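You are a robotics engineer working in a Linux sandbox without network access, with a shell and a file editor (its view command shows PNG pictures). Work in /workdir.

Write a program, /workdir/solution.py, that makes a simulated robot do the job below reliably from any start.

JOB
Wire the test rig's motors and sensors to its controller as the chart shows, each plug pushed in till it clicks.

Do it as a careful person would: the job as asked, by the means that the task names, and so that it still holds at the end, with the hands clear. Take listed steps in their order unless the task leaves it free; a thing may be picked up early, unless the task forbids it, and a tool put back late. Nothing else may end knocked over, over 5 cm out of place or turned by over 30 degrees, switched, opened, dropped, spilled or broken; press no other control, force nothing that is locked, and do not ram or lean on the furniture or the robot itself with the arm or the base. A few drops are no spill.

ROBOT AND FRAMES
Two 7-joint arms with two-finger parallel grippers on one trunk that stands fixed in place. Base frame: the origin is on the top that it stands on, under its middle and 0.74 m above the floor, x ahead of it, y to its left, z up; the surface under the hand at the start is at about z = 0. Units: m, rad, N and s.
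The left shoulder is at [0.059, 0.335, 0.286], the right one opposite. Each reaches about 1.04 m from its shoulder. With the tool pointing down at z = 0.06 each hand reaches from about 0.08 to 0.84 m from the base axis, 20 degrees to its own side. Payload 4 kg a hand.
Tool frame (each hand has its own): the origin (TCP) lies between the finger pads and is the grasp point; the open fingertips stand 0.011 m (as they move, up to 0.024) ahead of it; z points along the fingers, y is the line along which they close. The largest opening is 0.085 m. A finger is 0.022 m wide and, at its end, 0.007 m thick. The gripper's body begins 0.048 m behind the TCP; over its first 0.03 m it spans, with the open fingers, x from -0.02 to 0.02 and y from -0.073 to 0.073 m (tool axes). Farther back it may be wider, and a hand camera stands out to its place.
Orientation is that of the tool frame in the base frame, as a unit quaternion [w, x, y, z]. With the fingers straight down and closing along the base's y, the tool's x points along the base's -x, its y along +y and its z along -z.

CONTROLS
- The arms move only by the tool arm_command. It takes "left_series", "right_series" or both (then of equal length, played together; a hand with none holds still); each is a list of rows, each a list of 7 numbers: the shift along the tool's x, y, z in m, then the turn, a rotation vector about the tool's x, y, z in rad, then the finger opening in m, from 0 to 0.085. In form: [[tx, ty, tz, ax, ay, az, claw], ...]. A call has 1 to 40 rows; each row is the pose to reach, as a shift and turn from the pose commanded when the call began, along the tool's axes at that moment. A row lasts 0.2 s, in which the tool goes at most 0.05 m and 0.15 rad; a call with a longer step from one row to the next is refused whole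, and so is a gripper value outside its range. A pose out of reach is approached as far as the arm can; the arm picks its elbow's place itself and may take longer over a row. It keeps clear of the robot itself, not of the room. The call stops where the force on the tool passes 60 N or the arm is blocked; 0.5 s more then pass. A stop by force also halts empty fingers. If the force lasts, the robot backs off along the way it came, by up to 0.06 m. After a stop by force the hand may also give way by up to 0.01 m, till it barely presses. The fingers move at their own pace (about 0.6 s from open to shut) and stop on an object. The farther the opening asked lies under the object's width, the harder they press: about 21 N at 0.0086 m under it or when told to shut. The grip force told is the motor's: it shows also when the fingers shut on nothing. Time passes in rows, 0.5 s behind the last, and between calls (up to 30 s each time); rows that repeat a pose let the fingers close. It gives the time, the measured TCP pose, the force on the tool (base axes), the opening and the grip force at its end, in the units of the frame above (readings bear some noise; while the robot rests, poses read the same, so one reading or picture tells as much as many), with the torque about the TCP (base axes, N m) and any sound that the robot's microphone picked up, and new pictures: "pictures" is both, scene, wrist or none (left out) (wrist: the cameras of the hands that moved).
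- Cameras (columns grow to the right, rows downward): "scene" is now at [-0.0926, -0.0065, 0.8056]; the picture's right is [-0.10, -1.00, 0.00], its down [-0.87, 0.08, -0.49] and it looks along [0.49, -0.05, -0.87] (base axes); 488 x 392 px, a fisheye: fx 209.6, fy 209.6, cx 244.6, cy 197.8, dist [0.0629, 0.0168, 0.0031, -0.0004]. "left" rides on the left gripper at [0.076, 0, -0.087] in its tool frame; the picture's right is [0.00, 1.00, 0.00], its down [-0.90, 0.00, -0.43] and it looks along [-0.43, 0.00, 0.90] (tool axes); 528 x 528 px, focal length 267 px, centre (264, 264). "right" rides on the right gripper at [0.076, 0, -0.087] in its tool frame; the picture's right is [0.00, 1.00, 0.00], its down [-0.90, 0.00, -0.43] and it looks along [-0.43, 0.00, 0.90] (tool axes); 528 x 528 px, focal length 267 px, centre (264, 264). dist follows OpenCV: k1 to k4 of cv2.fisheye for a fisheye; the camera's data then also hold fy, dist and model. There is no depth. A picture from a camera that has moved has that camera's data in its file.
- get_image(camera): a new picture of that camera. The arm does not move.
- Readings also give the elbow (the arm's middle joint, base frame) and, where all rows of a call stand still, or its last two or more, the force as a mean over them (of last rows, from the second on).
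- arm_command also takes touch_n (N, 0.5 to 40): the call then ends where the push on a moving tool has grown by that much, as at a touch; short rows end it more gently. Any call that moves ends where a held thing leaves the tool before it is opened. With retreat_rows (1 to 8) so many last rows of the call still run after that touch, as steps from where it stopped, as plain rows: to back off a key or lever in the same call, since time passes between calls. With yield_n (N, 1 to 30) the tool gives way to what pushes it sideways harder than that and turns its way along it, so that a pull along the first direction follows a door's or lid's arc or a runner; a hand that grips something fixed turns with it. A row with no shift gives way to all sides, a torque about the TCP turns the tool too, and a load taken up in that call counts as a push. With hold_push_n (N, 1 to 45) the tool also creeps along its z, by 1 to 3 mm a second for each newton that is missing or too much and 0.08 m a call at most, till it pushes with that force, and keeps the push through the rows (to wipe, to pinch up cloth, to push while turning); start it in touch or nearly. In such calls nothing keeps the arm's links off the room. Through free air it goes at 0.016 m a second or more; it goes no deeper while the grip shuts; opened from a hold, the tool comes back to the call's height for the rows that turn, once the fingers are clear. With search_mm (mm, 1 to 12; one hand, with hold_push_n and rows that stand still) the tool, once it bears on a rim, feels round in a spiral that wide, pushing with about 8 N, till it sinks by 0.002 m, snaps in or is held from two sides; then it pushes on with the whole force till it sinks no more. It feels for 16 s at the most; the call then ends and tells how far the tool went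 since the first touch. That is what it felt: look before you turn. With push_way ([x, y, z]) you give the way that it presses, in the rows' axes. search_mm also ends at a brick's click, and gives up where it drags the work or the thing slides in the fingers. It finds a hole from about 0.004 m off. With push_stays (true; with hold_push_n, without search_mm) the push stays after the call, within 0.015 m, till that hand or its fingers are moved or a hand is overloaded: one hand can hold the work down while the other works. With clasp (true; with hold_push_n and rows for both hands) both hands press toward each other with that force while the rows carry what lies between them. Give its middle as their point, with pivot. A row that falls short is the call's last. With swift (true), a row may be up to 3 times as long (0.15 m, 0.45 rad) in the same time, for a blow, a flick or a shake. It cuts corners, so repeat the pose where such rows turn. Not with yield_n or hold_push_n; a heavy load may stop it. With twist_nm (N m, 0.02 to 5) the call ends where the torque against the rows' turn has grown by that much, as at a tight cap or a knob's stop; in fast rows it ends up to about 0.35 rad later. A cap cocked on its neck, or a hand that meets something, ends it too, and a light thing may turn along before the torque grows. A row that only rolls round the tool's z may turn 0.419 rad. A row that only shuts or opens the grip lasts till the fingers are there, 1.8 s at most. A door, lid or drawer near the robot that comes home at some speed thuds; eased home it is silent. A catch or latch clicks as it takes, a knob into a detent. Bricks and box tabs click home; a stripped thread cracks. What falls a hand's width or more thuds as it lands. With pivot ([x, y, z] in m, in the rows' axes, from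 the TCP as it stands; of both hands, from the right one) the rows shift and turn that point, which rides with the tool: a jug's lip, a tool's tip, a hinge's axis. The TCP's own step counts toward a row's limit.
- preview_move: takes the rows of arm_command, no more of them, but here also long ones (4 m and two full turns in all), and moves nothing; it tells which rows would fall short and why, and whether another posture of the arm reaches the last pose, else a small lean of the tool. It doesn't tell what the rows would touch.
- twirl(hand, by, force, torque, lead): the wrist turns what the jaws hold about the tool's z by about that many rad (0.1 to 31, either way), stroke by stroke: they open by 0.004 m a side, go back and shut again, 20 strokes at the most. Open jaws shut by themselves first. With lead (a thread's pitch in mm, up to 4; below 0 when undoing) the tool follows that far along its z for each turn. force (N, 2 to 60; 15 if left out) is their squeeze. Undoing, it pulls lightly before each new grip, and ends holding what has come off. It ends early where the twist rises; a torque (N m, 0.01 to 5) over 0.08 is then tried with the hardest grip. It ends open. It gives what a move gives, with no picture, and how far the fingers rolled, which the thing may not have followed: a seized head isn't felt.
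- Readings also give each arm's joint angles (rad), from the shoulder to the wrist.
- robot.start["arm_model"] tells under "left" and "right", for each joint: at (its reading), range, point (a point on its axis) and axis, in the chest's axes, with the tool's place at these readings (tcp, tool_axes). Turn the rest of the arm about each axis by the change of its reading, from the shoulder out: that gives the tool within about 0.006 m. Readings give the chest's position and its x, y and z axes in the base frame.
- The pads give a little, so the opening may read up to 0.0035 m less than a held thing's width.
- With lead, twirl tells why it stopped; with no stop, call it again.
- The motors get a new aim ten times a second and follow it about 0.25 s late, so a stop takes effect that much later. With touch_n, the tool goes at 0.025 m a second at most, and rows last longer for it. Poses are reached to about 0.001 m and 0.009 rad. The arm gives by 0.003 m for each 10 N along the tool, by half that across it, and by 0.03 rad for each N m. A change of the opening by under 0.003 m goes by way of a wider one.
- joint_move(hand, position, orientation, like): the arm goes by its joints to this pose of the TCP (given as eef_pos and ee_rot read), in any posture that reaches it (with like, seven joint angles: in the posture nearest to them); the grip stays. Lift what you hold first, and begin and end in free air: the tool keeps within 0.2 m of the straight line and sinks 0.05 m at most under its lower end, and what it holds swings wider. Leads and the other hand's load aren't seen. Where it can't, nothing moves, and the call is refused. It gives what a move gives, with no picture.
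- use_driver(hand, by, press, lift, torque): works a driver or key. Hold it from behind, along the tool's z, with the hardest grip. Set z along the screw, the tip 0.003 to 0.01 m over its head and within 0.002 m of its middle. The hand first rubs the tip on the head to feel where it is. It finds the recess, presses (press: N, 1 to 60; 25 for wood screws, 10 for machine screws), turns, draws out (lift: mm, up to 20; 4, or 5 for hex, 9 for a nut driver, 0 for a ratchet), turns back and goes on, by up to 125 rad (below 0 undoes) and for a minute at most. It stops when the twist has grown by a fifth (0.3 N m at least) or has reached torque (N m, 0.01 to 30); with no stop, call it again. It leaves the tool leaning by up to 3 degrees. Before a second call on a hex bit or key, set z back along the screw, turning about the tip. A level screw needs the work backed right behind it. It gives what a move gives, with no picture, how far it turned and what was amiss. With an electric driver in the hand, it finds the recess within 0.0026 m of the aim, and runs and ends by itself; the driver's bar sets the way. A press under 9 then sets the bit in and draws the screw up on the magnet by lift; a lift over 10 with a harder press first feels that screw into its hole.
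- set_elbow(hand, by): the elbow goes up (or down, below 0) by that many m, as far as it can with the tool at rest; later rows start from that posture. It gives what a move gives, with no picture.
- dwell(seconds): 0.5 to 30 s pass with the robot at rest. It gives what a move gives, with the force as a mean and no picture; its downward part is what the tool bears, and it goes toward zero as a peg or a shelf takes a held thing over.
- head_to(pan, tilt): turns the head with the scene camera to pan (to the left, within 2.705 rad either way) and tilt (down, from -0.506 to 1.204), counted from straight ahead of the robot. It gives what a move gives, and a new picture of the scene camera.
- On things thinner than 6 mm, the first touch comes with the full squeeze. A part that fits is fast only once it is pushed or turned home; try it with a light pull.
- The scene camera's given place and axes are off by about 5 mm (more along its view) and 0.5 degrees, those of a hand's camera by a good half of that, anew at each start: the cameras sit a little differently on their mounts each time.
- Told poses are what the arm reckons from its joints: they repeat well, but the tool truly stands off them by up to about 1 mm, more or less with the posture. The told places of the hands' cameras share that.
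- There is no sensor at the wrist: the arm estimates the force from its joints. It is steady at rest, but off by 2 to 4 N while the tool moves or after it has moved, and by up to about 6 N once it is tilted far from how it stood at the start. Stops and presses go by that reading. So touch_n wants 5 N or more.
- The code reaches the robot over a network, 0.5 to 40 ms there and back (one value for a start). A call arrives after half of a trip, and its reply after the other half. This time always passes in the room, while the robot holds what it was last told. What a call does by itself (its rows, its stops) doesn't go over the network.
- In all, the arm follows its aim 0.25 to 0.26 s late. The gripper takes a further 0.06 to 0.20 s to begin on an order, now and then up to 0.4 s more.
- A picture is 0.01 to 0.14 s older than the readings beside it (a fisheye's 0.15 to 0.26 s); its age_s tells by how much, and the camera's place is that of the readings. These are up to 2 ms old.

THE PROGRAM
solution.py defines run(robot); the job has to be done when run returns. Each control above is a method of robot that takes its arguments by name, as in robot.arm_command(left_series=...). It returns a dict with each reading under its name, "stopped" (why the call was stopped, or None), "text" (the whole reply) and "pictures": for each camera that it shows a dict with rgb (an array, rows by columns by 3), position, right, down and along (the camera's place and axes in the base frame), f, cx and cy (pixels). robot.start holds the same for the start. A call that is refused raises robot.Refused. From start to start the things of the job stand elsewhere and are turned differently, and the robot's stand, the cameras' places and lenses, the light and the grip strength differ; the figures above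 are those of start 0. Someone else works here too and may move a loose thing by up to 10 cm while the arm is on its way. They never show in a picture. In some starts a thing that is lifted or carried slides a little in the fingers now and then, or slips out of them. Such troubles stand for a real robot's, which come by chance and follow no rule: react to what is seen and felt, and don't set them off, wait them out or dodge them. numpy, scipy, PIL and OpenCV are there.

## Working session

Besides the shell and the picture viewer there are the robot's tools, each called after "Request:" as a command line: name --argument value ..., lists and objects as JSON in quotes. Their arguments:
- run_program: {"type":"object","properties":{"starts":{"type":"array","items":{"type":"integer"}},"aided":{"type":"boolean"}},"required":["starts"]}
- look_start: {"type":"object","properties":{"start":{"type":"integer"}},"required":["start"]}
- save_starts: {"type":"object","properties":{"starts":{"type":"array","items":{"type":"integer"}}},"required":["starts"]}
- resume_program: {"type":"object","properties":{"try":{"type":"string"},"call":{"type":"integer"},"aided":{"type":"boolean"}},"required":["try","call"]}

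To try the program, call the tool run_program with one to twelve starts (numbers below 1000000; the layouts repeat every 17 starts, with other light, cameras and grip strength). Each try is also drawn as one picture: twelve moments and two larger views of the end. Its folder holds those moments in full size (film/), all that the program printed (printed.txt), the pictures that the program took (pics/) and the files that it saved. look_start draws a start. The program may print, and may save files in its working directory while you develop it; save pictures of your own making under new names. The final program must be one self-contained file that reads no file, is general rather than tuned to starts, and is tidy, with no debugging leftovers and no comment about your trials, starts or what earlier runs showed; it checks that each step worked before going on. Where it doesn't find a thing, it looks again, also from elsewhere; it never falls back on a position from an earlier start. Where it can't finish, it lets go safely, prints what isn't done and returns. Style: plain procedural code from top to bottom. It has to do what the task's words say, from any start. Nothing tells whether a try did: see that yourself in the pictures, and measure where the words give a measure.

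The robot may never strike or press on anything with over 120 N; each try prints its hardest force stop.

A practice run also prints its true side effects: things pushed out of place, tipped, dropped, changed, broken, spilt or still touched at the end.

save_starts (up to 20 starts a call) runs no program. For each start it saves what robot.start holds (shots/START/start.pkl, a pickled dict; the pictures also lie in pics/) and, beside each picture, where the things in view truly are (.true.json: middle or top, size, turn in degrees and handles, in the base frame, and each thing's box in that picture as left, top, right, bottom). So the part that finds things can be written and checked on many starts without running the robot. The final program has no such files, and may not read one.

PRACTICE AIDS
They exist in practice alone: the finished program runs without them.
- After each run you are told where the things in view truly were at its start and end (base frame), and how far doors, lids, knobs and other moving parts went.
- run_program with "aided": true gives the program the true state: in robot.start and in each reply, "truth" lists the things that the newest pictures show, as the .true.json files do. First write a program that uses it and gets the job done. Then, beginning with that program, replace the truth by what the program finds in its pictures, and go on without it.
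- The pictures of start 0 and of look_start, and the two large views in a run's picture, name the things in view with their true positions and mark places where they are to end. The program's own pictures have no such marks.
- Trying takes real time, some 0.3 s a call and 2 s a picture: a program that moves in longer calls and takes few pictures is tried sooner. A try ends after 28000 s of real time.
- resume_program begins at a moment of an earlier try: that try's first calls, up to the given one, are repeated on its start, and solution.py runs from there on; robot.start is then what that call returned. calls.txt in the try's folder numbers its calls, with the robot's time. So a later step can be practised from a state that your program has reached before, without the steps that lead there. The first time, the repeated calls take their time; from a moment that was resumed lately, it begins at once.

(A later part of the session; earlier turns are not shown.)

View /workdir/tmp/g.png

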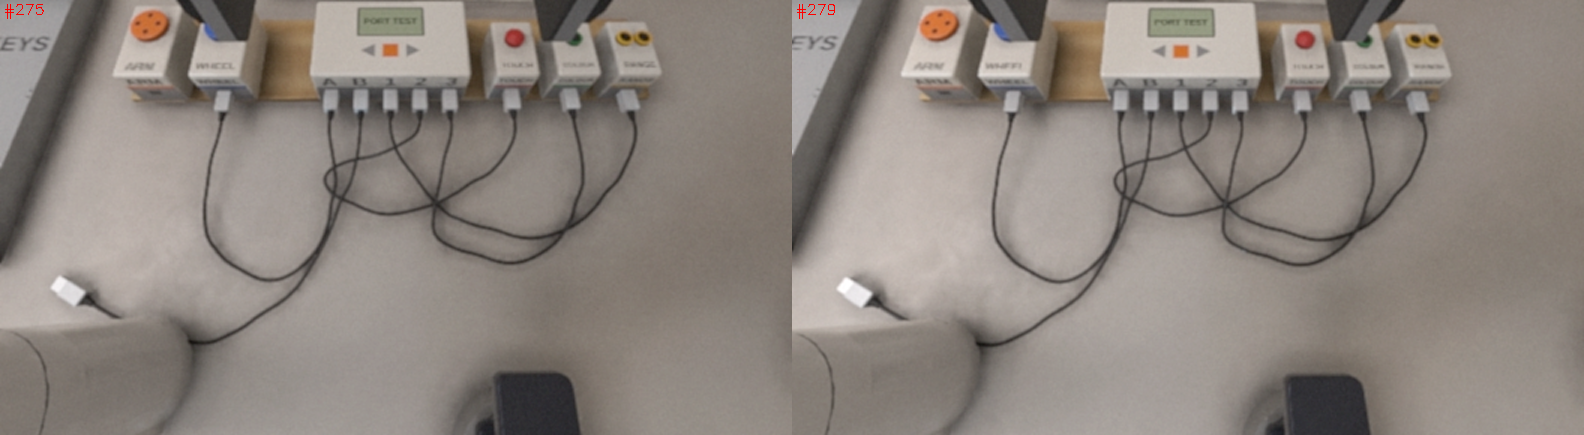

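```bash
cd /workdir && cat build.sh && wc -l src/*.py && cat src/a_motion.py src/b_camera.py
```

```text
#!/bin/bash
cd /workdir
cat src/a_motion.py src/b_camera.py src/c_rig.py src/d_leads.py src/e_plan.py src/f_skills.py > main.py
(cat main.py; echo "_WATCH=('find_mount','turn_over','press_again')"; cat src/dev.py; [ -n "$1" ] && cat "$1") > solution.py
python -c "import solution"
  135 src/a_motion.py
   85 src/b_camera.py
  188 src/c_rig.py
  140 src/d_leads.py
   48 src/dev.py
  250 src/e_plan.py
  565 src/f_skills.py
 1411 total
"""Wire a test rig's motors and sensors to its controller as the chart behind it shows."""
import cv2
import numpy as np
from scipy.ndimage import map_coordinates, maximum_filter, median_filter
from scipy.optimize import linear_sum_assignment
from scipy.sparse import csr_matrix
from scipy.sparse.csgraph import dijkstra
from scipy.spatial.transform import Rotation

HANDS = ("left", "right")
SIDE = {"left": 1.0, "right": -1.0}
OTHER = {"left": "right", "right": "left"}
UP = np.array([0.0, 0.0, 1.0])

# The hand, in m.
OPEN = 0.085
TIP = 0.0245
WRIST = 0.3095
CAMERA = np.array([0.076, 0.0, -0.087])
EDGE_BIAS = np.array([0.0011, 0.0, 0.0019])
HAND_OUTLINE = np.array([[sx * x, sy * y, TIP - back] for sx in (-1, 1) for sy in (-1, 0, 1) for x, y, back in (
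    (0.011, 0.019, 0.0), (0.011, 0.025, 0.01), (0.011, 0.032, 0.03), (0.018, 0.048, 0.042), (0.018, 0.054, 0.055),
    (0.018, 0.060, 0.07), (0.018, 0.067, 0.085), (0.04, 0.04, 0.10))]
    + [[x, y, -0.075] for x in (0.06, 0.08, 0.10) for y in (-0.03, 0.0, 0.03)])
WRIST_OUTLINE = np.array([[0.045 * np.cos(a), 0.045 * np.sin(a), z] for a in np.arange(8) * np.pi / 4 for z in (-0.15, -0.33)])
RELEASE_GAP = 0.021
GRIPS = {"body": {"ahead": -0.004, "z": 0.0038, "opening": 0.023, "holds": (0.011, 0.0162)},
         "boot": {"ahead": -0.026, "z": 0.0035, "opening": 0.014, "holds": (0.002, 0.009)},
         "cable": {"ahead": 0.0, "z": 0.0006, "opening": 0.013, "holds": (0.0005, 0.0045)}}
PITCHES = (0.08, 0.0, 0.18, 0.3, 0.42)
ROLLS = (0.0, 0.1, -0.1, 0.22, -0.22, 0.33, -0.33, 0.42, -0.42)
CARRY_Z = 0.07
STAND_OFF = 0.036

# The rig and its leads, in m.
RIG_LENGTH = 0.62
RIG_HEIGHT = 0.072
BOARD_HEIGHT = 0.025
SOCKET_Z = 0.036
BODY = np.array([0.024, 0.015, 0.013])
NOSE = 0.0125
NOSE_HEIGHT = 0.0072
BOOT = 0.010
BOOT_RADIUS = 0.004
CABLE = 0.403
LOOP_DEPTH = 0.215
NO_WAY = 12.0

state = {}


# ---------------------------------------------------------------- moving

def heading(yaw):
    return np.array([np.cos(yaw), np.sin(yaw), 0.0])


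def leftward(yaw):
    return heading(yaw + np.pi / 2)


def wrap(angle):
    return (angle + np.pi) % (2 * np.pi) - np.pi


def tool(yaw=0.0, pitch=0.0, roll=0.0):
    """Tool axes: fingers down, camera behind them as seen along yaw, tips swung ahead by pitch."""
    return Rotation.from_euler("ZYX", [yaw, -pitch, roll]).as_matrix() @ np.diag([-1.0, 1.0, -1.0])


def pose(hand):
    w, x, y, z = state["last"][hand + "_ee_rot"]
    return np.array(state["last"][hand + "_eef_pos"], float), Rotation.from_quat([x, y, z, w]).as_matrix()


def gap(hand):
    return state["last"][hand + "_finger_gap"]


def row(hand, start, position, axes):
    shift = start[1].T @ (position - start[0])
    turn = Rotation.from_matrix(start[1].T @ axes).as_rotvec()
    return [float(v) for v in (*shift, *turn, state["grip"][hand])]


def heard(sound):
    return sound in str(state["last"].get("heard"))


def command(hand, rows, **options):
    """Play rows on one arm, listening for a plug that pops out of its socket."""
    state["last"] = state["robot"].arm_command(**{hand + "_series": rows}, **options)
    state["popped"] = state["popped"] or heard("pop")


def move(hand, waypoints, step=0.04, grip=None, rest=0, **options):
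    """Go through (position, axes) waypoints by step m a row. Tell whether nothing stopped the hand."""
    if grip is not None:
        state["grip"][hand] = grip
    path, (p0, r0) = [], pose(hand)
    for p1, r1 in waypoints:
        turn = Rotation.from_matrix(r0.T @ r1).as_rotvec()
        n = int(np.ceil(max(1, np.linalg.norm(p1 - p0) / step, np.linalg.norm(turn) / min(0.13, 5 * step))))
        for t in np.arange(1, n + 1) / n:
            path.append((p0 + t * (p1 - p0), r0 @ Rotation.from_rotvec(t * turn).as_matrix()))
        p0, r0 = np.asarray(p1, float), r1
    path += path[-1:] * rest
    for first in range(0, len(path), 40):
        start = pose(hand)
        if first and np.linalg.norm(start[0] - path[first - 1][0]) > 0.008:
            return False
        command(hand, [row(hand, start, p, r) for p, r in path[first:first + 40]], **options)
        if state["last"]["stopped"]:
            return False
    return np.linalg.norm(pose(hand)[0] - p0) < 0.008


def settle(hand, position, axes, tolerance=0.0006):
    """Work off what friction in the joints has left of a move."""
    for _ in range(3):
        p, r = pose(hand)
        if np.linalg.norm(position - p) < tolerance and Rotation.from_matrix(r.T @ axes).magnitude() < 0.012:
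            return
        move(hand, [(position, axes)], step=0.01)


def set_grip(hand, opening):
    move(hand, [pose(hand)], grip=opening)


def swing(hand, position, axes, like):
    x, y, z, w = Rotation.from_matrix(axes).as_quat()
    state["last"] = state["robot"].joint_move(hand=hand, position=[float(v) for v in position],
                                              orientation=[float(v) for v in (w, x, y, z)], like=like)


# ---------------------------------------------------------------- cameras

def project(view, points):
    """Pixel (column, row) of points, with pixel middles at whole numbers."""
    local = (np.asarray(points, float) - view["position"]) @ view["axes"].T
    return view["f"] * local[..., :2] / np.maximum(local[..., 2:], 1e-3) + view["centre"]


def at_height(view, points, z):
    """Slide points along their sight lines to the height z."""
    rays = np.asarray(points, float) - view["position"]
    return view["position"] + rays * ((z - view["position"][2]) / rays[..., 2])[..., None]


def sample(view, points):
    """Colours seen at a 2-D array of points, and whether each lies in the picture short of the fingertips."""
    pixels = project(view, points).astype(np.float32)
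    colours = cv2.remap(view["rgb"], pixels[..., 0], pixels[..., 1], cv2.INTER_LINEAR)
    free = (pixels.min(-1) >= 0) & (pixels[..., 0] <= view["rgb"].shape[1] - 1) & (pixels[..., 1] < view["tip_row"])
    return colours, free


def grid(origin, first, first_steps, second, second_steps):
    return origin + first_steps[:, None, None] * first + second_steps[None, :, None] * second


def look(hand):
    """Take a picture with a hand's camera, and place the camera by the hand's pose."""
    picture = state["robot"].get_image(camera=hand)["pictures"][hand]
    position, axes = pose(hand)
    view = {"rgb": picture["rgb"].astype(np.float32), "f": picture["f"],
            "centre": np.array([picture["cx"], picture["cy"]]) - 0.5,
            "axes": np.array([picture["right"], picture["down"], picture["along"]], float),
            "position": position + axes @ state["mount"][hand], "tcp": position, "tool": axes}
    ahead = TIP - (TIP - 0.011) * (gap(hand) / OPEN) ** 2
    view["tip_row"] = project(view, position + axes @ [0.011, 0.0, ahead])[1] - 3
    return view


def find_mount(views):
    """The camera's place on the hand, from the edges of the open fingers in its pictures."""
    light = np.max([view["rgb"].mean(2) for view in views], 0)
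    light = cv2.GaussianBlur(np.minimum(light, np.median(light[:250])), (0, 0), 0.7)
    edge, outward = [], []
    for side in (-1, 1):
        for t in np.linspace(0, 1, 10):
            edge += [[-0.011, side * OPEN / 2, -0.018 + 0.026 * t], [-0.009 + 0.016 * t, side * OPEN / 2, 0.011],
                     [0.011, side * (OPEN / 2 + 0.002 + 0.005 * t), 0.011]]
            outward += [[0, -side, 0], [0, -side, 0], [0, 0, 1]]
    edge, outward = np.array(edge), np.array(outward, float)
    camera = dict(views[0], position=np.zeros(3), axes=views[0]["axes"] @ views[0]["tool"])
    mount = CAMERA + EDGE_BIAS
    for step, n, width in ((0.001, 8, 0.0012), (0.0003, 4, 0.0006), (0.0001, 4, 0.0005)):
        trials = mount + step * (np.indices([2 * n + 1] * 3).reshape(3, -1).T - n)
        out, inside = (project(camera, edge + s * width * outward - trials[:, None]).T[::-1] for s in (1, -1))
        contrast = map_coordinates(light, out, order=1) - map_coordinates(light, inside, order=1)
        mount = trials[np.sqrt(np.clip(contrast, 0, None)).sum(0).argmax()]
    return mount - EDGE_BIAS


def table_map(view, middle, half, cell, z, yaw=0.0):
    """A patch of the table from above: how dark and how blue each cell is against the bare table."""
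    steps = [np.arange(-round(h / cell), round(h / cell) + 1) * cell for h in half]
    points = grid(np.array([middle[0], middle[1], z]), heading(yaw), steps[0], leftward(yaw), steps[1])
    colours, seen = sample(view, points)
    colours = colours + 2.0
    open_table = seen & ~hidden_by_rig(view, points)
    ground = np.median(colours[open_table if open_table.any() else ~open_table], 0)
    small = (max(2, int(half[1] / 0.003)), max(2, int(half[0] / 0.003)))
    for spread, low, high in ((0.07, 0.6, 1.4), (0.045, 0.8, 1.2), (0.035, 0.88, 1.12)):
        ratio = colours / ground
        light = ratio.mean(2)
        bare = open_table & (light > low) & (light < high) & (np.ptp(ratio, axis=2) < spread * light + 0.02)
        weighted = np.dstack([colours, np.ones_like(light)]) * bare[..., None]
        weighted = cv2.resize(weighted.astype(np.float32), small, interpolation=cv2.INTER_AREA)
        weighted = cv2.GaussianBlur(weighted, (0, 0), 2.0) + 0.01 * cv2.GaussianBlur(weighted, (0, 0), 10)
        weighted = cv2.resize(weighted, light.shape[::-1])
        ground = (weighted[..., :3] + 1e-6 * ground) / (weighted[..., 3:] + 1e-6)
    ratio = (colours / ground).astype(np.float32)
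    light = ratio.mean(2)
    return {"view": view, "points": points, "cell": cell, "yaw": yaw, "seen": seen, "open": open_table,
            "light": np.where(seen, light, 1), "dark": np.clip((0.78 - light) / 0.38, 0, 1) * seen,
            "blue": np.clip(ratio[..., 2] - ratio[..., 0], -0.08, 0.25) * seen}
```

```bash
cd /workdir && cat src/c_rig.py src/d_leads.py
```

```text
# ---------------------------------------------------------------- the rig and the chart

def rig_point(ahead, left, z):
    """A point given from the middle of the rig's front face."""
    rig = state["rig"]
    return rig["middle"] + ahead * heading(rig["yaw"]) + left * leftward(rig["yaw"]) + z * UP


def rig_coordinates(points):
    rig = state["rig"]
    offset = np.asarray(points) - rig["middle"]
    return offset @ heading(rig["yaw"]), offset @ leftward(rig["yaw"]), offset[..., 2]


def track_rig(socket, mouth):
    """Correct the rig's place by where one of its sockets was seen."""
    ahead, left, _ = rig_coordinates(mouth)
    lever = socket["left"] / (RIG_LENGTH / 2)
    shift = ahead / (1 + lever ** 2)
    state["rig"] = {"middle": rig_point(shift, left - socket["left"], 0),
                    "yaw": state["rig"]["yaw"] - shift * lever / (RIG_LENGTH / 2)}


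def hidden_by_rig(view, points):
    hidden = np.zeros(points.shape[:-1], bool)
    for z in (0.0, 0.03, RIG_HEIGHT):
        ahead, left, _ = rig_coordinates(at_height(view, points, z))
        hidden |= (ahead > -0.003) & (ahead < 0.25) & (abs(left) < RIG_LENGTH / 2)
    return hidden


def find_board(view):
    """Middle and yaw of the front edge of the rig's wooden board, or None."""
    cell = 0.002
    xs, ys = np.arange(0.15, 0.62, cell), np.arange(-0.6, 0.6, cell) + view["position"][1]
    colours, seen = sample(view, grid(0.004 * UP, heading(0), xs, leftward(0), ys))
    warmth = np.log((colours[..., 0] + 8) / (colours[..., 2] + 8))
    wood = np.clip((warmth - np.median(warmth[seen]) - 0.08) / 0.2, 0, 1) * seen
    wood = cv2.GaussianBlur(wood.astype(np.float32), (0, 0), 0.7)
    columns = np.arange(len(ys))
    best = (0.0, None, None)
    for slope in np.arange(-0.4, 0.4, 0.004):
        rows = np.arange(len(xs))[:, None] + slope * (columns - len(ys) / 2)
        level = cv2.remap(wood, np.tile(columns, (len(xs), 1)).astype(np.float32), rows.astype(np.float32),
                          cv2.INTER_LINEAR)
        totals = level.sum(1)
        rise = totals[5:] - 2 * totals[2:-3] - totals[1:-4] - totals[:-5]
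        if rise.max() > best[0]:
            best = (rise.max(), slope, rise.argmax() + 5, level)
    if best[0] * cell < 0.1 * RIG_LENGTH:
        return None
    _, slope, at, level = best
    along = np.flatnonzero(median_filter(level[at - 2:at + 3].max(0), 3) > 0.4)
    along = along[abs(along - np.median(along)) * cell < 0.8 * RIG_LENGTH]
    ends = along[[0, -1]]
    if abs(np.ptp(ends) * cell * np.hypot(1, slope) - RIG_LENGTH) > 0.04:
        return None
    x = xs[0] + cell * (at - 3 + slope * (ends.mean() - len(ys) / 2))
    return {"middle": np.array([x, ys[0] + cell * ends.mean(), 0.0]), "yaw": -np.arctan(slope)}


def face_patch(view, left, half, low, high, cell=0.0005):
    """The rig's front as seen square on, rows from the top down and columns from the left."""
    heights, lefts = np.arange(high, low, -cell), left + np.arange(half, -half, -cell)
    points = grid(rig_point(0, 0, 0), UP, heights, leftward(state["rig"]["yaw"]), lefts)
    return (*sample(view, points), points)


def box_mean(image, width, height, right=0, down=0):
    return np.roll(cv2.blur(image, (width, height)), (-down, -right), (0, 1))


def socket_response(colours):
    """How much each cell of a face patch looks like the middle of a socket: a dark oblong in an even band."""
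    light = np.log(colours.mean(2) + 4)
    inside = box_mean(light, 25, 17)
    quarters = np.max([box_mean(light, 7, 5, dx, dy) for dx in (-6, 0, 6) for dy in (-3, 3)], 0)
    sides = np.array([box_mean(light, 5, 13, -17), box_mean(light, 5, 13, 17),
                      box_mean(light, 21, 5, 0, -13), box_mean(light, 21, 5, 0, 13)])
    return sides.mean(0) - inside, sides.min(0) - quarters - 0.5 * abs(sides[0] - sides[1])


def see_sockets(view):
    """The empty sockets in a picture, each with the colour of its stripe and the label over it."""
    colours, seen, points = face_patch(view, rig_coordinates(view["position"])[1], 0.17, 0.005, 0.065)
    contrast, solid = socket_response(colours)
    whole = box_mean(seen.astype(np.float32), 61, 41) > 0.99
    peaks = (contrast == maximum_filter(contrast, 31)) & (solid > 0.15) & whole
    found = []
    for point in points[peaks & (abs(points[..., 2] - SOCKET_Z) < 0.013)]:
        found.append({"at": at_height(view, point, SOCKET_Z), "view": view})
    return found


def glyph(ink):
    """The biggest mark in a patch, brought to one size."""
    count, labels, stats, _ = cv2.connectedComponentsWithStats((ink > (ink.max() + np.median(ink)) / 2).astype(np.uint8))
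    if count < 2:
        return np.zeros(400)
    mark = 1 + stats[1:, 4].argmax()
    x, y, w, h = stats[mark, :4]
    shape = cv2.resize((labels == mark)[y:y + h, x:x + w].astype(np.float32), (20, 20), interpolation=cv2.INTER_AREA)
    shape = cv2.GaussianBlur(shape, (0, 0), 1.0).ravel()
    shape -= shape.mean()
    return shape / (np.linalg.norm(shape) + 1e-9)


def hue_of(colour, white):
    """A colour's place in the colour circle, its length being the saturation."""
    r, g, b = np.moveaxis(colour / white, -1, 0)
    return np.stack([r - (g + b) / 2, 0.866 * (g - b)], -1) / (np.maximum(np.maximum(r, g), b)[..., None] + 1e-6)


def read_sockets(views):
    """Set the rig's place from close pictures, and list its sockets from left to right."""
    found = [socket for view in views for socket in see_sockets(view)]
    if len(found) < 4:
        return []
    ahead, left, _ = rig_coordinates(np.array([socket["at"] for socket in found]))
    lines = [np.polyfit(left[[i, j]], ahead[[i, j]], 1) for i in range(len(left)) for j in range(len(left))
             if left[i] - left[j] > 0.1] or [np.array([0.0, np.median(ahead)])]
    in_line = max((abs(np.polyval(line, left) - ahead) < 0.003 for line in lines), key=np.sum)
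    slope, shift = np.polyfit(left[in_line], ahead[in_line], 1)
    state["rig"] = {"middle": rig_point(shift, 0, 0), "yaw": state["rig"]["yaw"] - np.arctan(slope)}
    sockets = []
    for socket in sorted((s for s, good in zip(found, in_line) if good),
                         key=lambda s: np.linalg.norm(s["at"] - s["view"]["position"])):
        left = rig_coordinates(socket["at"])[1]
        if any(abs(left - known["left"]) < 0.015 for known in sockets):
            continue
        label = face_patch(socket["view"], left, 0.013, 0.0505, 0.0705)[0]
        stripe = face_patch(socket["view"], left, 0.013, 0.044, 0.054)[0].mean(1)
        hues = hue_of(stripe, np.percentile(label, 75, (0, 1)))
        sockets.append({"left": left, "hue": hues[np.linalg.norm(hues, axis=1).argmax()],
                        "glyph": glyph(-label.mean(2))})
    return sorted(sockets, key=lambda socket: -socket["left"])


def read_chart(view):
    """The chart's rows from the top down: the port's mark on a dark tile, and the colour it leads to."""
    image = np.ascontiguousarray(view["rgb"][int(view["tip_row"]) + 8::-1, ::-1])
    light = image.mean(2)
    paper = np.median(image[light > np.percentile(light, 70)], 0)
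    hues = hue_of(cv2.GaussianBlur(image, (0, 0), 0.8), paper)
    vivid = (np.linalg.norm(hues, axis=2) > 0.4) & (image.max(2) > 0.2 * paper.max())
    inked = ((light < 0.55 * paper.mean()) & ~vivid).astype(np.uint8)
    outlines = cv2.findContours(inked, cv2.RETR_EXTERNAL, cv2.CHAIN_APPROX_SIMPLE)[0]
    blocks = []
    for mask in (vivid.astype(np.uint8), cv2.drawContours(inked, outlines, -1, 1, -1)):
        mask = cv2.morphologyEx(mask, cv2.MORPH_OPEN, np.ones((9, 9), np.uint8))
        _, _, stats, middles = cv2.connectedComponentsWithStats(mask)
        blocks.append([(m, s[2], s[3]) for s, m in zip(stats[1:], middles[1:]) if s[4] > 0.7 * s[2] * s[3]])
    rows = []
    for (x, y), width, height in blocks[0]:
        tiles = [(abs(m[1] - y), *m, w, h) for m, w, h in blocks[1] if 2 * width < x - m[0] < 7 * width
                 and w > 1.3 * h and 0.7 < h / height < 1.4 and abs(m[1] - y) < 0.6 * height]
        if tiles and 0.6 < width / height < 1.7:
            rows.append({"hue": hues[int(y) - 2:int(y) + 3, int(x) - 2:int(x) + 3].mean((0, 1)), "tile": min(tiles)[1:]})
    columns = [[entry for entry in rows if abs(entry["tile"][0] - x) < w and 0.75 < entry["tile"][2] / w < 1.33]
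               for x, _, w, _ in (entry["tile"] for entry in rows)]
    rows = sorted(max(columns, key=len, default=[]), key=lambda entry: entry["tile"][1])
    if len(rows) < 2:
        return []
    lean = np.polyfit([entry["tile"][1] for entry in rows], [entry["tile"][0] for entry in rows], 1)[0]
    for entry in rows:
        x, y, w, h = entry.pop("tile")
        down, right = np.meshgrid(np.linspace(-0.41, 0.41, 48) * h, np.linspace(-0.3, 0.3, 48) * w, indexing="ij")
        entry["glyph"] = glyph(map_coordinates(light, [y + down, x + right + lean * down], order=1))
    return rows


def pair_up(sockets, chart):
    """The (device, port) sockets that the chart's rows join, or [] if chart and rig don't agree."""
    if not chart or len(sockets) != 2 * len(chart):
        return []
    vivid = np.median([np.linalg.norm(socket["hue"]) for socket in sockets])
    devices = [socket for socket in sockets if np.linalg.norm(socket["hue"]) > vivid]
    ports = [socket for socket in sockets if np.linalg.norm(socket["hue"]) <= vivid]
    apart = np.array([[abs(np.angle(complex(*entry["hue"]) / complex(*device["hue"]))) for device in devices]
                      for entry in chart])
    alike = np.array([[entry["glyph"] @ port["glyph"] for port in ports] for entry in chart])
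    rows, by_colour = linear_sum_assignment(apart ** 2)
    _, by_mark = linear_sum_assignment(-alike - 0.1 * np.eye(len(chart)))
    if apart[rows, by_colour].max() > 0.5:
        return []
    return [(devices[d], ports[p]) for d, p in zip(by_colour, by_mark)]


# ---------------------------------------------------------------- plugs and cables

def read_map(patch, layer, points, beyond=0.0):
    """Values of a table map's layer where the camera sees these points."""
    offset = at_height(patch["view"], points, patch["points"][0, 0, 2]) - patch["points"][0, 0]
    cells = np.stack([offset @ heading(patch["yaw"]), offset @ leftward(patch["yaw"])]) / patch["cell"]
    image = patch[layer] if isinstance(layer, str) else layer
    return map_coordinates(image.astype(np.float32, copy=False), cells, order=1, cval=beyond)


def beside(plug, ahead, left=0.0, z=None):
    """Points given from a plug's middle, along its nose and to its left."""
    points = plug["at"] + np.multiply.outer(ahead, heading(plug["yaw"])) + np.multiply.outer(left, leftward(plug["yaw"]))
    return points if z is None else points * [1, 1, 0] + np.multiply.outer(z, UP)


def paleness(patch):
    """How much each cell looks like a plug's body, which is lighter and bluer than the table."""
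    pale = 0.65 * np.clip(patch["blue"] / 0.12, -0.2, 1) + 0.35 * np.clip((patch["light"] - 1) / 0.2, 0, 1)
    return (pale * (1 - patch["dark"])).astype(np.float32)


def fit_plug(patch, pale, plug):
    """Sharpen a plug's place and yaw by its body's outline and its black boot."""
    sight = (plug["at"] - patch["view"]["position"]) / (patch["view"]["position"][2] - plug["at"][2])
    slant = sight @ heading(plug["yaw"])
    boot = min(BOOT_RADIUS * slant, BODY[2] / 2 * slant) - BODY[0] / 2
    width = BODY[1] / 2 + BODY[2] / 2 * abs(sight @ leftward(plug["yaw"]))
    rim = max(0.001, patch["cell"])
    marks = []
    for side in (-1, 1):
        for along in np.linspace(-0.007, 0.009, 5):
            marks += [(along, side * (width - rim), 1, 0), (along, side * (width + rim), -1, 0)]
        marks += [(boot + rim, side * 0.001, 0, -2), (boot - rim, side * 0.001, 0, 2), (boot + 0.004, side * 0.003, 1, -1)]
        for along in np.linspace(-0.004, -0.014, 5):
            marks += [(boot + along, side * 0.0008, 0, 0.6), (boot + along, side * 0.0045, 0, -0.3)]
    ahead, left, by_pale, by_dark = np.array(marks).T
    best = np.array([*plug["at"][:2], plug["yaw"]])
    for step, turn, n in ((0.0012, 0.06, 5), (0.0003, 0.015, 3)):
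        trials = best + (np.indices([2 * n + 1] * 3).reshape(3, -1).T - n) * [step, step, turn]
        cos, sin = np.cos(trials[:, 2:]), np.sin(trials[:, 2:])
        points = np.stack([trials[:, :1] + ahead * cos - left * sin, trials[:, 1:2] + ahead * sin + left * cos,
                           np.full((len(trials), len(marks)), plug["at"][2])], -1)
        best = trials[(read_map(patch, pale, points) @ by_pale + read_map(patch, "dark", points) @ by_dark).argmax()]
    return dict(plug, at=np.array([best[0], best[1], plug["at"][2]]), yaw=wrap(best[2]))


def find_plugs(patch):
    """The plugs that lie on a patch of the table: middle of the body, yaw of the nose, and how sure each is."""
    pale, cell = paleness(patch), patch["cell"]
    reach = int(0.026 / cell)
    rows, columns = np.mgrid[-reach:reach + 1, -reach:reach + 1] * cell
    turns = np.arange(0, 2 * np.pi, np.pi / 16)
    scores = []
    for turn in turns:
        ahead, left = rows * np.cos(turn) + columns * np.sin(turn), abs(columns * np.cos(turn) - rows * np.sin(turn))
        body = (abs(ahead) < 0.011) & (left < 0.0065)
        round_it = (left > 0.0105) & (left < 0.0155) & (abs(ahead) < 0.012) | (abs(ahead + 0.02) < 0.003) & (left < 0.009)
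        boot = (abs(ahead + 0.02) < 0.005) & (left < 0.002)
        bodily = cv2.filter2D(pale, -1, (body / body.sum() - round_it / round_it.sum()).astype(np.float32))
        booted = cv2.filter2D(patch["dark"].astype(np.float32), -1, (boot / boot.sum()).astype(np.float32))
        scores.append(np.clip(bodily, 0, 1) * np.sqrt(np.clip(booted, 0, 1)))
    score, turn = np.max(scores, 0) * patch["open"], turns[np.argmax(scores, 0)]
    plugs = []
    for i, j in sorted(np.argwhere((score == maximum_filter(score, 5)) & (score > 0.45)), key=lambda c: -score[tuple(c)]):
        plug = {"at": patch["points"][i, j], "yaw": wrap(turn[i, j] + patch["yaw"]), "sure": float(score[i, j])}
        if all(np.linalg.norm(plug["at"] - known["at"]) > 0.0135 for known in plugs):
            plugs.append(fit_plug(patch, pale, plug))
    return plugs


def cable_height(start_z, s):
    """Height of a cable s m on from a boot at start_z."""
    droop = 0.04 + 3.0 * max(start_z - BODY[2] / 2, 0.0)
    return 0.0025 + (start_z - 0.0025) * (1 + np.cos(np.pi * min(s / droop, 1.0))) / 2


def cable_layer(patch, plugs):
    """Where a cable may run: dark lines, and beneath the plugs."""
    dark = patch["dark"].astype(np.float32)
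    wide = cv2.morphologyEx(dark, cv2.MORPH_OPEN, np.ones([int(0.016 / patch["cell"])] * 2, np.uint8))
    layer = cv2.GaussianBlur(dark - 0.6 * wide, (0, 0), 0.0009 / patch["cell"])
    crest = patch["open"] & (layer > 0.3) & (layer > 0.85 * maximum_filter(layer, 3))
    layer = np.clip(layer / (np.percentile(layer[crest], 15) if crest.any() else 1), 0, 1)
    for plug in plugs:
        offset = patch["points"] - at_height(patch["view"], beside(plug, 0.005), patch["points"][0, 0, 2])
        under = (abs(offset @ heading(plug["yaw"])) < 0.021) & (abs(offset @ leftward(plug["yaw"])) < 0.011)
        layer[under] = np.maximum(layer[under], 0.6)
    return layer


def trace(patch, layer, start, ends):
    """Follow the cable from a plug's boot. For each end: the cost of the best way there, and that way."""
    step, boot = 0.005, -BODY[0] / 2 - BOOT
    bends = np.array([-0.36, -0.24, -0.14, -0.065, 0, 0.065, 0.14, 0.24, 0.36])
    at, yaw = np.tile(beside(start, boot), (3, 1)), start["yaw"] + np.pi + np.array([-0.15, 0.0, 0.15])
    cost, history = np.zeros(3), []
    best = [(NO_WAY, None)] * len(ends)
    for count in range(1, int((CABLE + 0.05) / step)):
        parents = np.repeat(np.arange(len(at)), len(bends))
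        bend = np.tile(bends, len(at))
        z = cable_height(start["at"][2], count * step)
        yaw = yaw[parents] + bend
        run = np.sqrt(step ** 2 - (z - at[0, 2]) ** 2)
        at = np.stack([at[parents, 0] + run * np.cos(yaw), at[parents, 1] + run * np.sin(yaw), np.full(len(yaw), z)], 1)
        cost = cost[parents] + 1.2 * (1 - read_map(patch, layer, at)) ** 2 + (bend / 0.55) ** 2
        order = np.argsort(cost)
        order = order[cost[order] < cost[order[0]] + 7]
        cells = np.round(at[order, :2] / 0.0015) @ [1e6, 1e3] + np.round(wrap(yaw[order]) / 0.1)
        keep = order[np.sort(np.unique(cells, return_index=True)[1])[:1500]]
        at, yaw, cost = at[keep], yaw[keep], cost[keep]
        history.append((at, parents[keep]))
        if count * step < CABLE - 0.05:
            continue
        for k, end in enumerate(ends):
            miss = at_height(patch["view"], at, end["at"][2]) - beside(end, boot)
            ahead, left = miss @ heading(end["yaw"]), miss @ leftward(end["yaw"])
            spread = 0.009 + 0.2 * (start["at"][2] + end["at"][2] - BODY[2])
            total = (cost + (left / 0.004) ** 2 + (ahead / 0.008) ** 2 + (wrap(yaw - end["yaw"]) / 0.5) ** 2
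                     + 0.5 * ((count * step - ahead - CABLE) / spread) ** 2)
            if total.min() < best[k][0]:
                index, way = total.argmin(), []
                for points, before in history[::-1]:
                    way.append(points[index])
                    index = before[index]
                best[k] = (total.min(), np.array(way[::-1]))
    return best


def matchings(indices):
    """All ways to put these in pairs; with an odd count, one stays single."""
    if len(indices) < 2:
        return [[]]
    ways = matchings(indices[1:]) if len(indices) % 2 else []
    for other in indices[1:]:
        rest = [index for index in indices[1:] if index != other]
        ways += [[(indices[0], other)] + more for more in matchings(rest)]
    return ways
```

```bash
cd /workdir && cat src/e_plan.py
```

```text
# ---------------------------------------------------------------- what the hands can do

def seat(socket, short=0.0):
    """A plug's place in a socket, or so many m short of it."""
    return {"at": rig_point(-BODY[0] / 2 - short, socket["left"], SOCKET_Z), "yaw": state["rig"]["yaw"]}


def grip_of(thing):
    """How a thing is taken: a plug by its body, unless it says by its boot, or a spot of cable."""
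    return thing.get("by", "body")


def grasp_pose(thing, pitch, roll=0.0):
    """The hand's pose for taking a plug, or a spot of cable, from the table."""
    axes, grip = tool(thing["yaw"], pitch, roll), GRIPS[grip_of(thing)]
    z = max(grip["z"], 0.0004 + 0.015 * abs(np.sin(roll))) + 0.011 * abs(np.sin(pitch))
    return beside(thing, grip["ahead"], 0.0, z) - TIP * axes[:, 2], axes


def carrying_pose(plug, pitch):
    """The hand's pose when the plug that it took from the table is at this place."""
    position, axes = grasp_pose(plug, pitch)
    return position + (plug["at"][2] - BODY[2] / 2) * UP, axes


def within_reach(hand, position, axes):
    """Whether an arm reaches a pose, with room between the hand and the robot's own mast and arms."""
    wrist = position - WRIST * axes[:, 2]
    yaw = wrap(np.arctan2(axes[1, 1], axes[0, 1]) - np.pi / 2 + SIDE[hand] * 1.3)
    if not 0.255 < np.linalg.norm(wrist - state["shoulder"][hand]) < 0.718 or abs(yaw) > 2.2:
        return False
    points = position + np.vstack([HAND_OUTLINE, WRIST_OUTLINE]) @ axes.T
    posts = [(np.zeros(3), 0.06), (state["shoulder"][hand], 0.065), (state["shoulder"][OTHER[hand]], 0.075)]
    return all(np.linalg.norm((points - post)[:, :2], axis=1).min() > radius for post, radius in posts)


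def clear_of_rig(position, axes):
    """Whether the hand has room beside the rig and the plugs in it, and stays over the work area."""
    points = np.stack(rig_coordinates(position + HAND_OUTLINE @ axes.T), 1)
    boxes = [(0, 0.3, 0.0, RIG_LENGTH / 2, BOARD_HEIGHT)]
    for socket in state["sockets"]:
        boxes += [(0, 0.3, socket["left"], 0.028, RIG_HEIGHT), (0.015, 0.3, socket["left"], 0.028, RIG_HEIGHT + 0.016)]
        if socket["filled"]:
            boxes.append((-0.036, 0, socket["left"], 0.009, SOCKET_Z + 0.008))
    front, back, middle, half, top = np.array(boxes).T[..., None]
    ahead, left, z = points.T
    outside = np.maximum([np.maximum(front - ahead, ahead - back), abs(left - middle) - half, z - top], 0)
    return abs(left).max() < 0.49 and np.linalg.norm(outside, axis=0).min() > 0.004


def can_take(hand, thing, pitch, roll=0.0):
    position, axes = grasp_pose(thing, pitch, roll)
    return (within_reach(hand, position, axes) and within_reach(hand, position + 0.08 * UP, axes)
            and clear_of_rig(position, axes))


def can_insert(hand, socket, pitch):
    return pitch >= 0 and all(within_reach(hand, *carrying_pose(seat(socket, short), pitch))
                              for short in (-0.004, STAND_OFF))


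def lean_cost(pitch, roll):
    return 0.6 * abs(pitch - PITCHES[0]) + 0.4 * abs(roll) + 2 * abs(pitch * roll) + 0.3 * (abs(roll) > 0.35)


def crowding(patch, plugs, thing):
    """What lies in the fingers' way round a plug or a spot of cable: 0 for nothing, 1 or more if it is blocked."""
    by = grip_of(thing)
    middle, inner = GRIPS[by]["ahead"], GRIPS[by]["opening"] / 2
    ahead, left = np.meshgrid(middle + np.linspace(-0.013, 0.013, 14), inner + np.linspace(-0.001, 0.01, 8))
    under_fingers = beside(thing, np.vstack([ahead, ahead]), np.vstack([left, -left]), 0.003)
    cables = (read_map(patch, "dark", under_fingers) * read_map(patch, "open", under_fingers) > 0.6).mean()
    along = np.linspace(-BODY[0] / 2 - BOOT, BODY[0] / 2 + NOSE, 20)
    outline = np.outer([-1, 0, 1], np.where(abs(along) < 0.013, BODY[1] / 2, 0.0045))
    room = 1.0
    for other in plugs:
        if by == "cable" or np.linalg.norm(other["at"] - thing["at"]) > 0.004:
            offset = beside(other, np.tile(along, (3, 1)), outline) - thing["at"]
            room = min(room, np.maximum(abs(offset @ heading(thing["yaw"]) - middle) - 0.011,
                                        abs(offset @ leftward(thing["yaw"])) - inner - 0.007).min())
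    blocked = 1.0 if room < 0.0015 else 0.2 * (room < 0.005)
    if by == "cable":
        return blocked + 25 * cables
    top = beside(thing, *np.meshgrid(np.linspace(-0.009, 0.010, 14), np.linspace(-0.005, 0.005, 8)), BODY[2])
    covered = min(12 * (read_map(patch, "dark", top) > 0.4).mean(), 1.0)
    return blocked + min(2 * cables, 0.4) + covered * (by == "body")


def crossings(patch, way):
    """How many other strands cross a cable."""
    fine = np.concatenate([np.linspace(a, b, 3, endpoint=False) for a, b in zip(way, way[1:])])
    across = np.cross(np.gradient(fine, axis=0), UP)
    across *= 0.008 / np.linalg.norm(across, axis=1, keepdims=True)
    return min(np.sum(np.diff(1 * (read_map(patch, "dark", fine + side * across) > 0.5)) > 0) for side in (-1, 1))


def free_room(patch, plug, way):
    """For each cell of the table, the distance to the nearest thing other than this lead."""
    taken = ((patch["dark"] > 0.5) | (cv2.blur(paleness(patch), (3, 3)) > 0.45) | ~patch["open"]).astype(np.uint8)
    own = [(beside(plug, ahead), 0.011) for ahead in (-0.02, -0.012, 0.0, 0.012, 0.02)]
    for point, radius in own + [(point, 0.0045) for point in way[:50]]:
        offset = at_height(patch["view"], point, patch["points"][0, 0, 2]) - patch["points"][0, 0]
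        cell = [int(round(offset @ axis / patch["cell"])) for axis in (leftward(patch["yaw"]), heading(patch["yaw"]))]
        cv2.circle(taken, cell, int(round(radius / patch["cell"])), 0, -1)
    return cv2.distanceTransform(1 - taken, cv2.DIST_L2, 5) * patch["cell"]


def moved_along(held, plug, spot):
    """Where the held part of a lead gets to when its plug goes to a spot."""
    behind = np.linalg.norm((held["at"] - plug["at"])[:2])
    return dict(held, at=beside(spot, -behind, 0.0, held["at"][2]), yaw=spot["yaw"])


def clear_spot(scene, plan):
    """A free place to lay a plug, from which a hand can take it to its socket."""
    patch, plug, held, way = scene["patch"], plan["plug"], plan["held"], plan["way"]
    room, strands = free_room(patch, plug, way), crossings(patch, way)
    behind = np.linalg.norm((held["at"] - plug["at"])[:2])
    pivot = way[min(len(way) - 1, 30 + int(behind / 0.007))]
    root = seat(plan["anchor"], 0.07)["at"] if plan["anchor"] else None
    spots = []
    for offset in (np.indices((25, 25)).reshape(2, -1).T - 12) * 0.015:
        at = plug["at"] + [*offset, 0.0]
        spot = {"at": at, "yaw": np.arctan2(*(plug["at"] - at if behind > 0.09 else at - pivot)[1::-1])}
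        end = moved_along(held, plug, spot)["at"]
        if np.linalg.norm(offset) < 0.035 or abs(wrap(spot["yaw"] - held["yaw"])) > 1.3:
            continue
        if root is not None and np.linalg.norm(end - root) > max(0.29 - behind, np.linalg.norm(held["at"] - root)):
            continue
        free = read_map(patch, room, beside(spot, np.linspace(-0.025, 0.02, 5))).min()
        tail = read_map(patch, room, beside(spot, np.linspace(-0.065, -0.03, 6))).min()
        outward = max(0.0, rig_coordinates(held["at"])[0] - rig_coordinates(end)[0])
        pushed = max(0.0, np.linalg.norm(plug["at"] - pivot) - np.linalg.norm(at - pivot)) * (behind <= 0.09)
        spots.append((2 * np.linalg.norm(offset) + 3 * pushed + 40 * max(0, 0.028 - free) + 20 * max(0, 0.012 - tail)
                      + 15 * max(0, rig_coordinates(at)[0] + 0.09) + 3 * outward * min(strands, 3), spot))
    grips = [(hand, pitch) for pitch in PITCHES for hand in HANDS if can_insert(hand, plan["socket"], pitch)]
    for cost, spot in sorted(spots, key=lambda entry: entry[0]):
        margins = [dict(spot, at=spot["at"] + 0.015 * heading(turn)) for turn in np.arange(4) * np.pi / 2]
        if (can_take(plan["hand"], moved_along(held, plug, spot), plan["pitch"], plan["roll"])
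                and all(any(can_take(hand, near, pitch) for hand, pitch in grips) for near in margins)):
            return cost, spot
    return np.inf, None


def options(scene, task):
    """Ways to get on with a task: push its plug in, or first shift it by its body, its boot or its cable."""
    plug, way = task["plug"], task["way"]
    boot, found = dict(plug, by="boot"), []
    leans = sorted(((pitch, roll) for pitch in PITCHES + (-0.15, -0.3) for roll in ROLLS), key=lambda lean: lean_cost(*lean))
    for hand in HANDS:
        usable = [lean for lean in leans if can_take(hand, plug, *lean)]
        direct = [lean for lean in usable if task["certain"] and can_insert(hand, task["socket"], lean[0])]
        found += [(0.5 * (abs(lean[1]) > 0.3), "insert", plug, hand, *lean) for lean in direct[:3]]
        found += [(0.35, "shift", plug, hand, *lean) for lean in usable[:2]]
        found += [(0.55, "shift", boot, hand, *lean) for lean in leans
                  if abs(lean[0]) < 0.2 and abs(lean[1]) < 0.25 and can_take(hand, boot, *lean)][:2]
        for k in range(3, min(len(way) - 3, 57), 2):
            spot = {"at": way[k] * [1, 1, 0] + 0.002 * UP, "yaw": np.arctan2(*(way[k - 3] - way[k + 3])[1::-1]), "by": "cable"}
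            if can_take(hand, spot, 0.0):
                found.append((0.8 + 0.012 * k, "shift", spot, hand, 0.0, 0.0))
    plans = []
    for cost, action, held, hand, pitch, roll in found:
        crowded = crowding(scene["patch"], scene["plugs"], held)
        cost += task["cost"] + lean_cost(pitch, roll) + crowded + 1.5 * (crowded >= 1)
        cost += sum(0.8 for at, step in state["failures"]
                    if step in (action, grip_of(held)) and np.linalg.norm(at - held["at"]) < 0.015)
        plans.append(dict(task, cost=cost, action=action, held=held, hand=hand, pitch=pitch, roll=roll))
    return plans


# ---------------------------------------------------------------- which plug goes where

def straight_way(plug):
    return beside(plug, -BODY[0] / 2 - BOOT - 0.005 * np.arange(1, 10))


def best_matching(costs, indices):
    """The cheapest way to join these plugs in pairs: its cost and its pairs."""
    return min((sum(costs[pair] for pair in pairs), pairs) for pairs in matchings(indices))


def nearness(plug, places):
    return max((np.exp(-(np.linalg.norm((plug["at"] - at)[:2]) / 0.012) ** 2) for at in places), default=0.0)


def finishing_task(scene, layer, costs, anchor, socket):
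    """Find the free end of the lead that sits in one socket of a pair, by its cable and by what has moved."""
    plugs = scene["plugs"]
    traced = trace(scene["patch"], layer, seat(anchor), plugs)
    totals = np.array([traced[k][0] + 0.5 * best_matching(costs, [i for i in range(len(plugs)) if i != k])[0]
                       + 3.0 * (nearness(plug, state["others"]) - nearness(plug, state["own"]))
                       for k, plug in enumerate(plugs)])
    k = totals.argmin()
    way = straight_way(plugs[k]) if traced[k][1] is None else traced[k][1][::-1]
    certain = np.sum(totals < totals[k] + 2.0) == 1 and (traced[k][1] is not None or len(plugs) == 1)
    log("totals", np.sort(totals)[:3], traced[k][0])
    return {"plug": plugs[k], "partner": None, "way": way, "socket": socket, "anchor": anchor, "buried": None,
            "certain": certain or state["doubts"] > 2, "cost": 0.0}


def buried_from(way, side):
    """Where a loose lead, meant for one side of the rig, passes under the other side's loops; None if it doesn't."""
    ports = [side * port["left"] for device, port in state["pairs"]
             if port["filled"] and side * (device["left"] - port["left"]) < 0]
    ahead, left, _ = rig_coordinates(way)
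    under = (side * left < max(ports, default=-np.inf) + 0.02) & (ahead > -LOOP_DEPTH)
    return rig_point(ahead[under].mean(), side * max(ports), 0.0) if under.any() else None


def starting_tasks(scene, ways, costs):
    """The first end of any loose lead. Leads near the rig come first, as finished loops would bury them."""
    plugs, tasks = scene["plugs"], []
    partners = dict(best_matching(costs, list(range(len(plugs))))[1])
    partners.update({b: a for a, b in partners.items()})
    for side in (1, -1):
        on_side = [pair for pair in state["pairs"] if side * (pair[0]["left"] - pair[1]["left"]) > 0]
        waiting = [pair for pair in on_side if not pair[0]["filled"] and not pair[1]["filled"]]
        if not waiting:
            continue
        pair = max(waiting, key=lambda sockets: side * sockets[1]["left"])
        for k, plug in enumerate(plugs):
            way = ways[k][partners[k]][1] if k in partners else None
            far_end = beside(plug, -CABLE) if way is None else way[-1]
            way = straight_way(plug) if way is None else way
            toward = np.sign(rig_coordinates(plug["at"])[1] - rig_coordinates(far_end)[1])
            socket = max(pair, key=lambda each: toward * each["left"])
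            pushed = max(0.0, 0.33 - np.linalg.norm(far_end - seat(socket, 0.05)["at"]))
            depths = -rig_coordinates(np.array([plug["at"], far_end, *way]))[0]
            buried = buried_from(np.array([plug["at"], far_end, *way]), side)
            cost = (3 * pushed + 20 * np.clip(depths.min(), 0.03, 0.08) + 12 * depths.mean() + 1.5 * (depths[1] < 0.015)
                    - 0.3 * len(on_side) + (0.0 if buried is None else 0.4 if toward == side else 1.5))
            tasks.append({"plug": plug, "partner": plugs[partners[k]] if k in partners else None, "way": way,
                          "socket": socket, "anchor": None, "buried": buried if toward == side else None,
                          "certain": True, "cost": cost})
    return tasks


def list_tasks(scene):
    """What could be done next: the free end of a half-wired lead, else the first end of a loose one."""
    patch, plugs = scene["patch"], scene["plugs"]
    if not plugs:
        return []
    layer = cable_layer(patch, plugs)
    ways = [trace(patch, layer, plug, plugs) for plug in plugs]
    costs = np.array([[cost for cost, _ in each] for each in ways])
    costs = (costs + costs.T) / 2
    begun = [pair if pair[0]["filled"] else pair[::-1] for pair in state["pairs"] if pair[0]["filled"] != pair[1]["filled"]]
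    return [finishing_task(scene, layer, costs, *pair) for pair in begun] or starting_tasks(scene, ways, costs)
```

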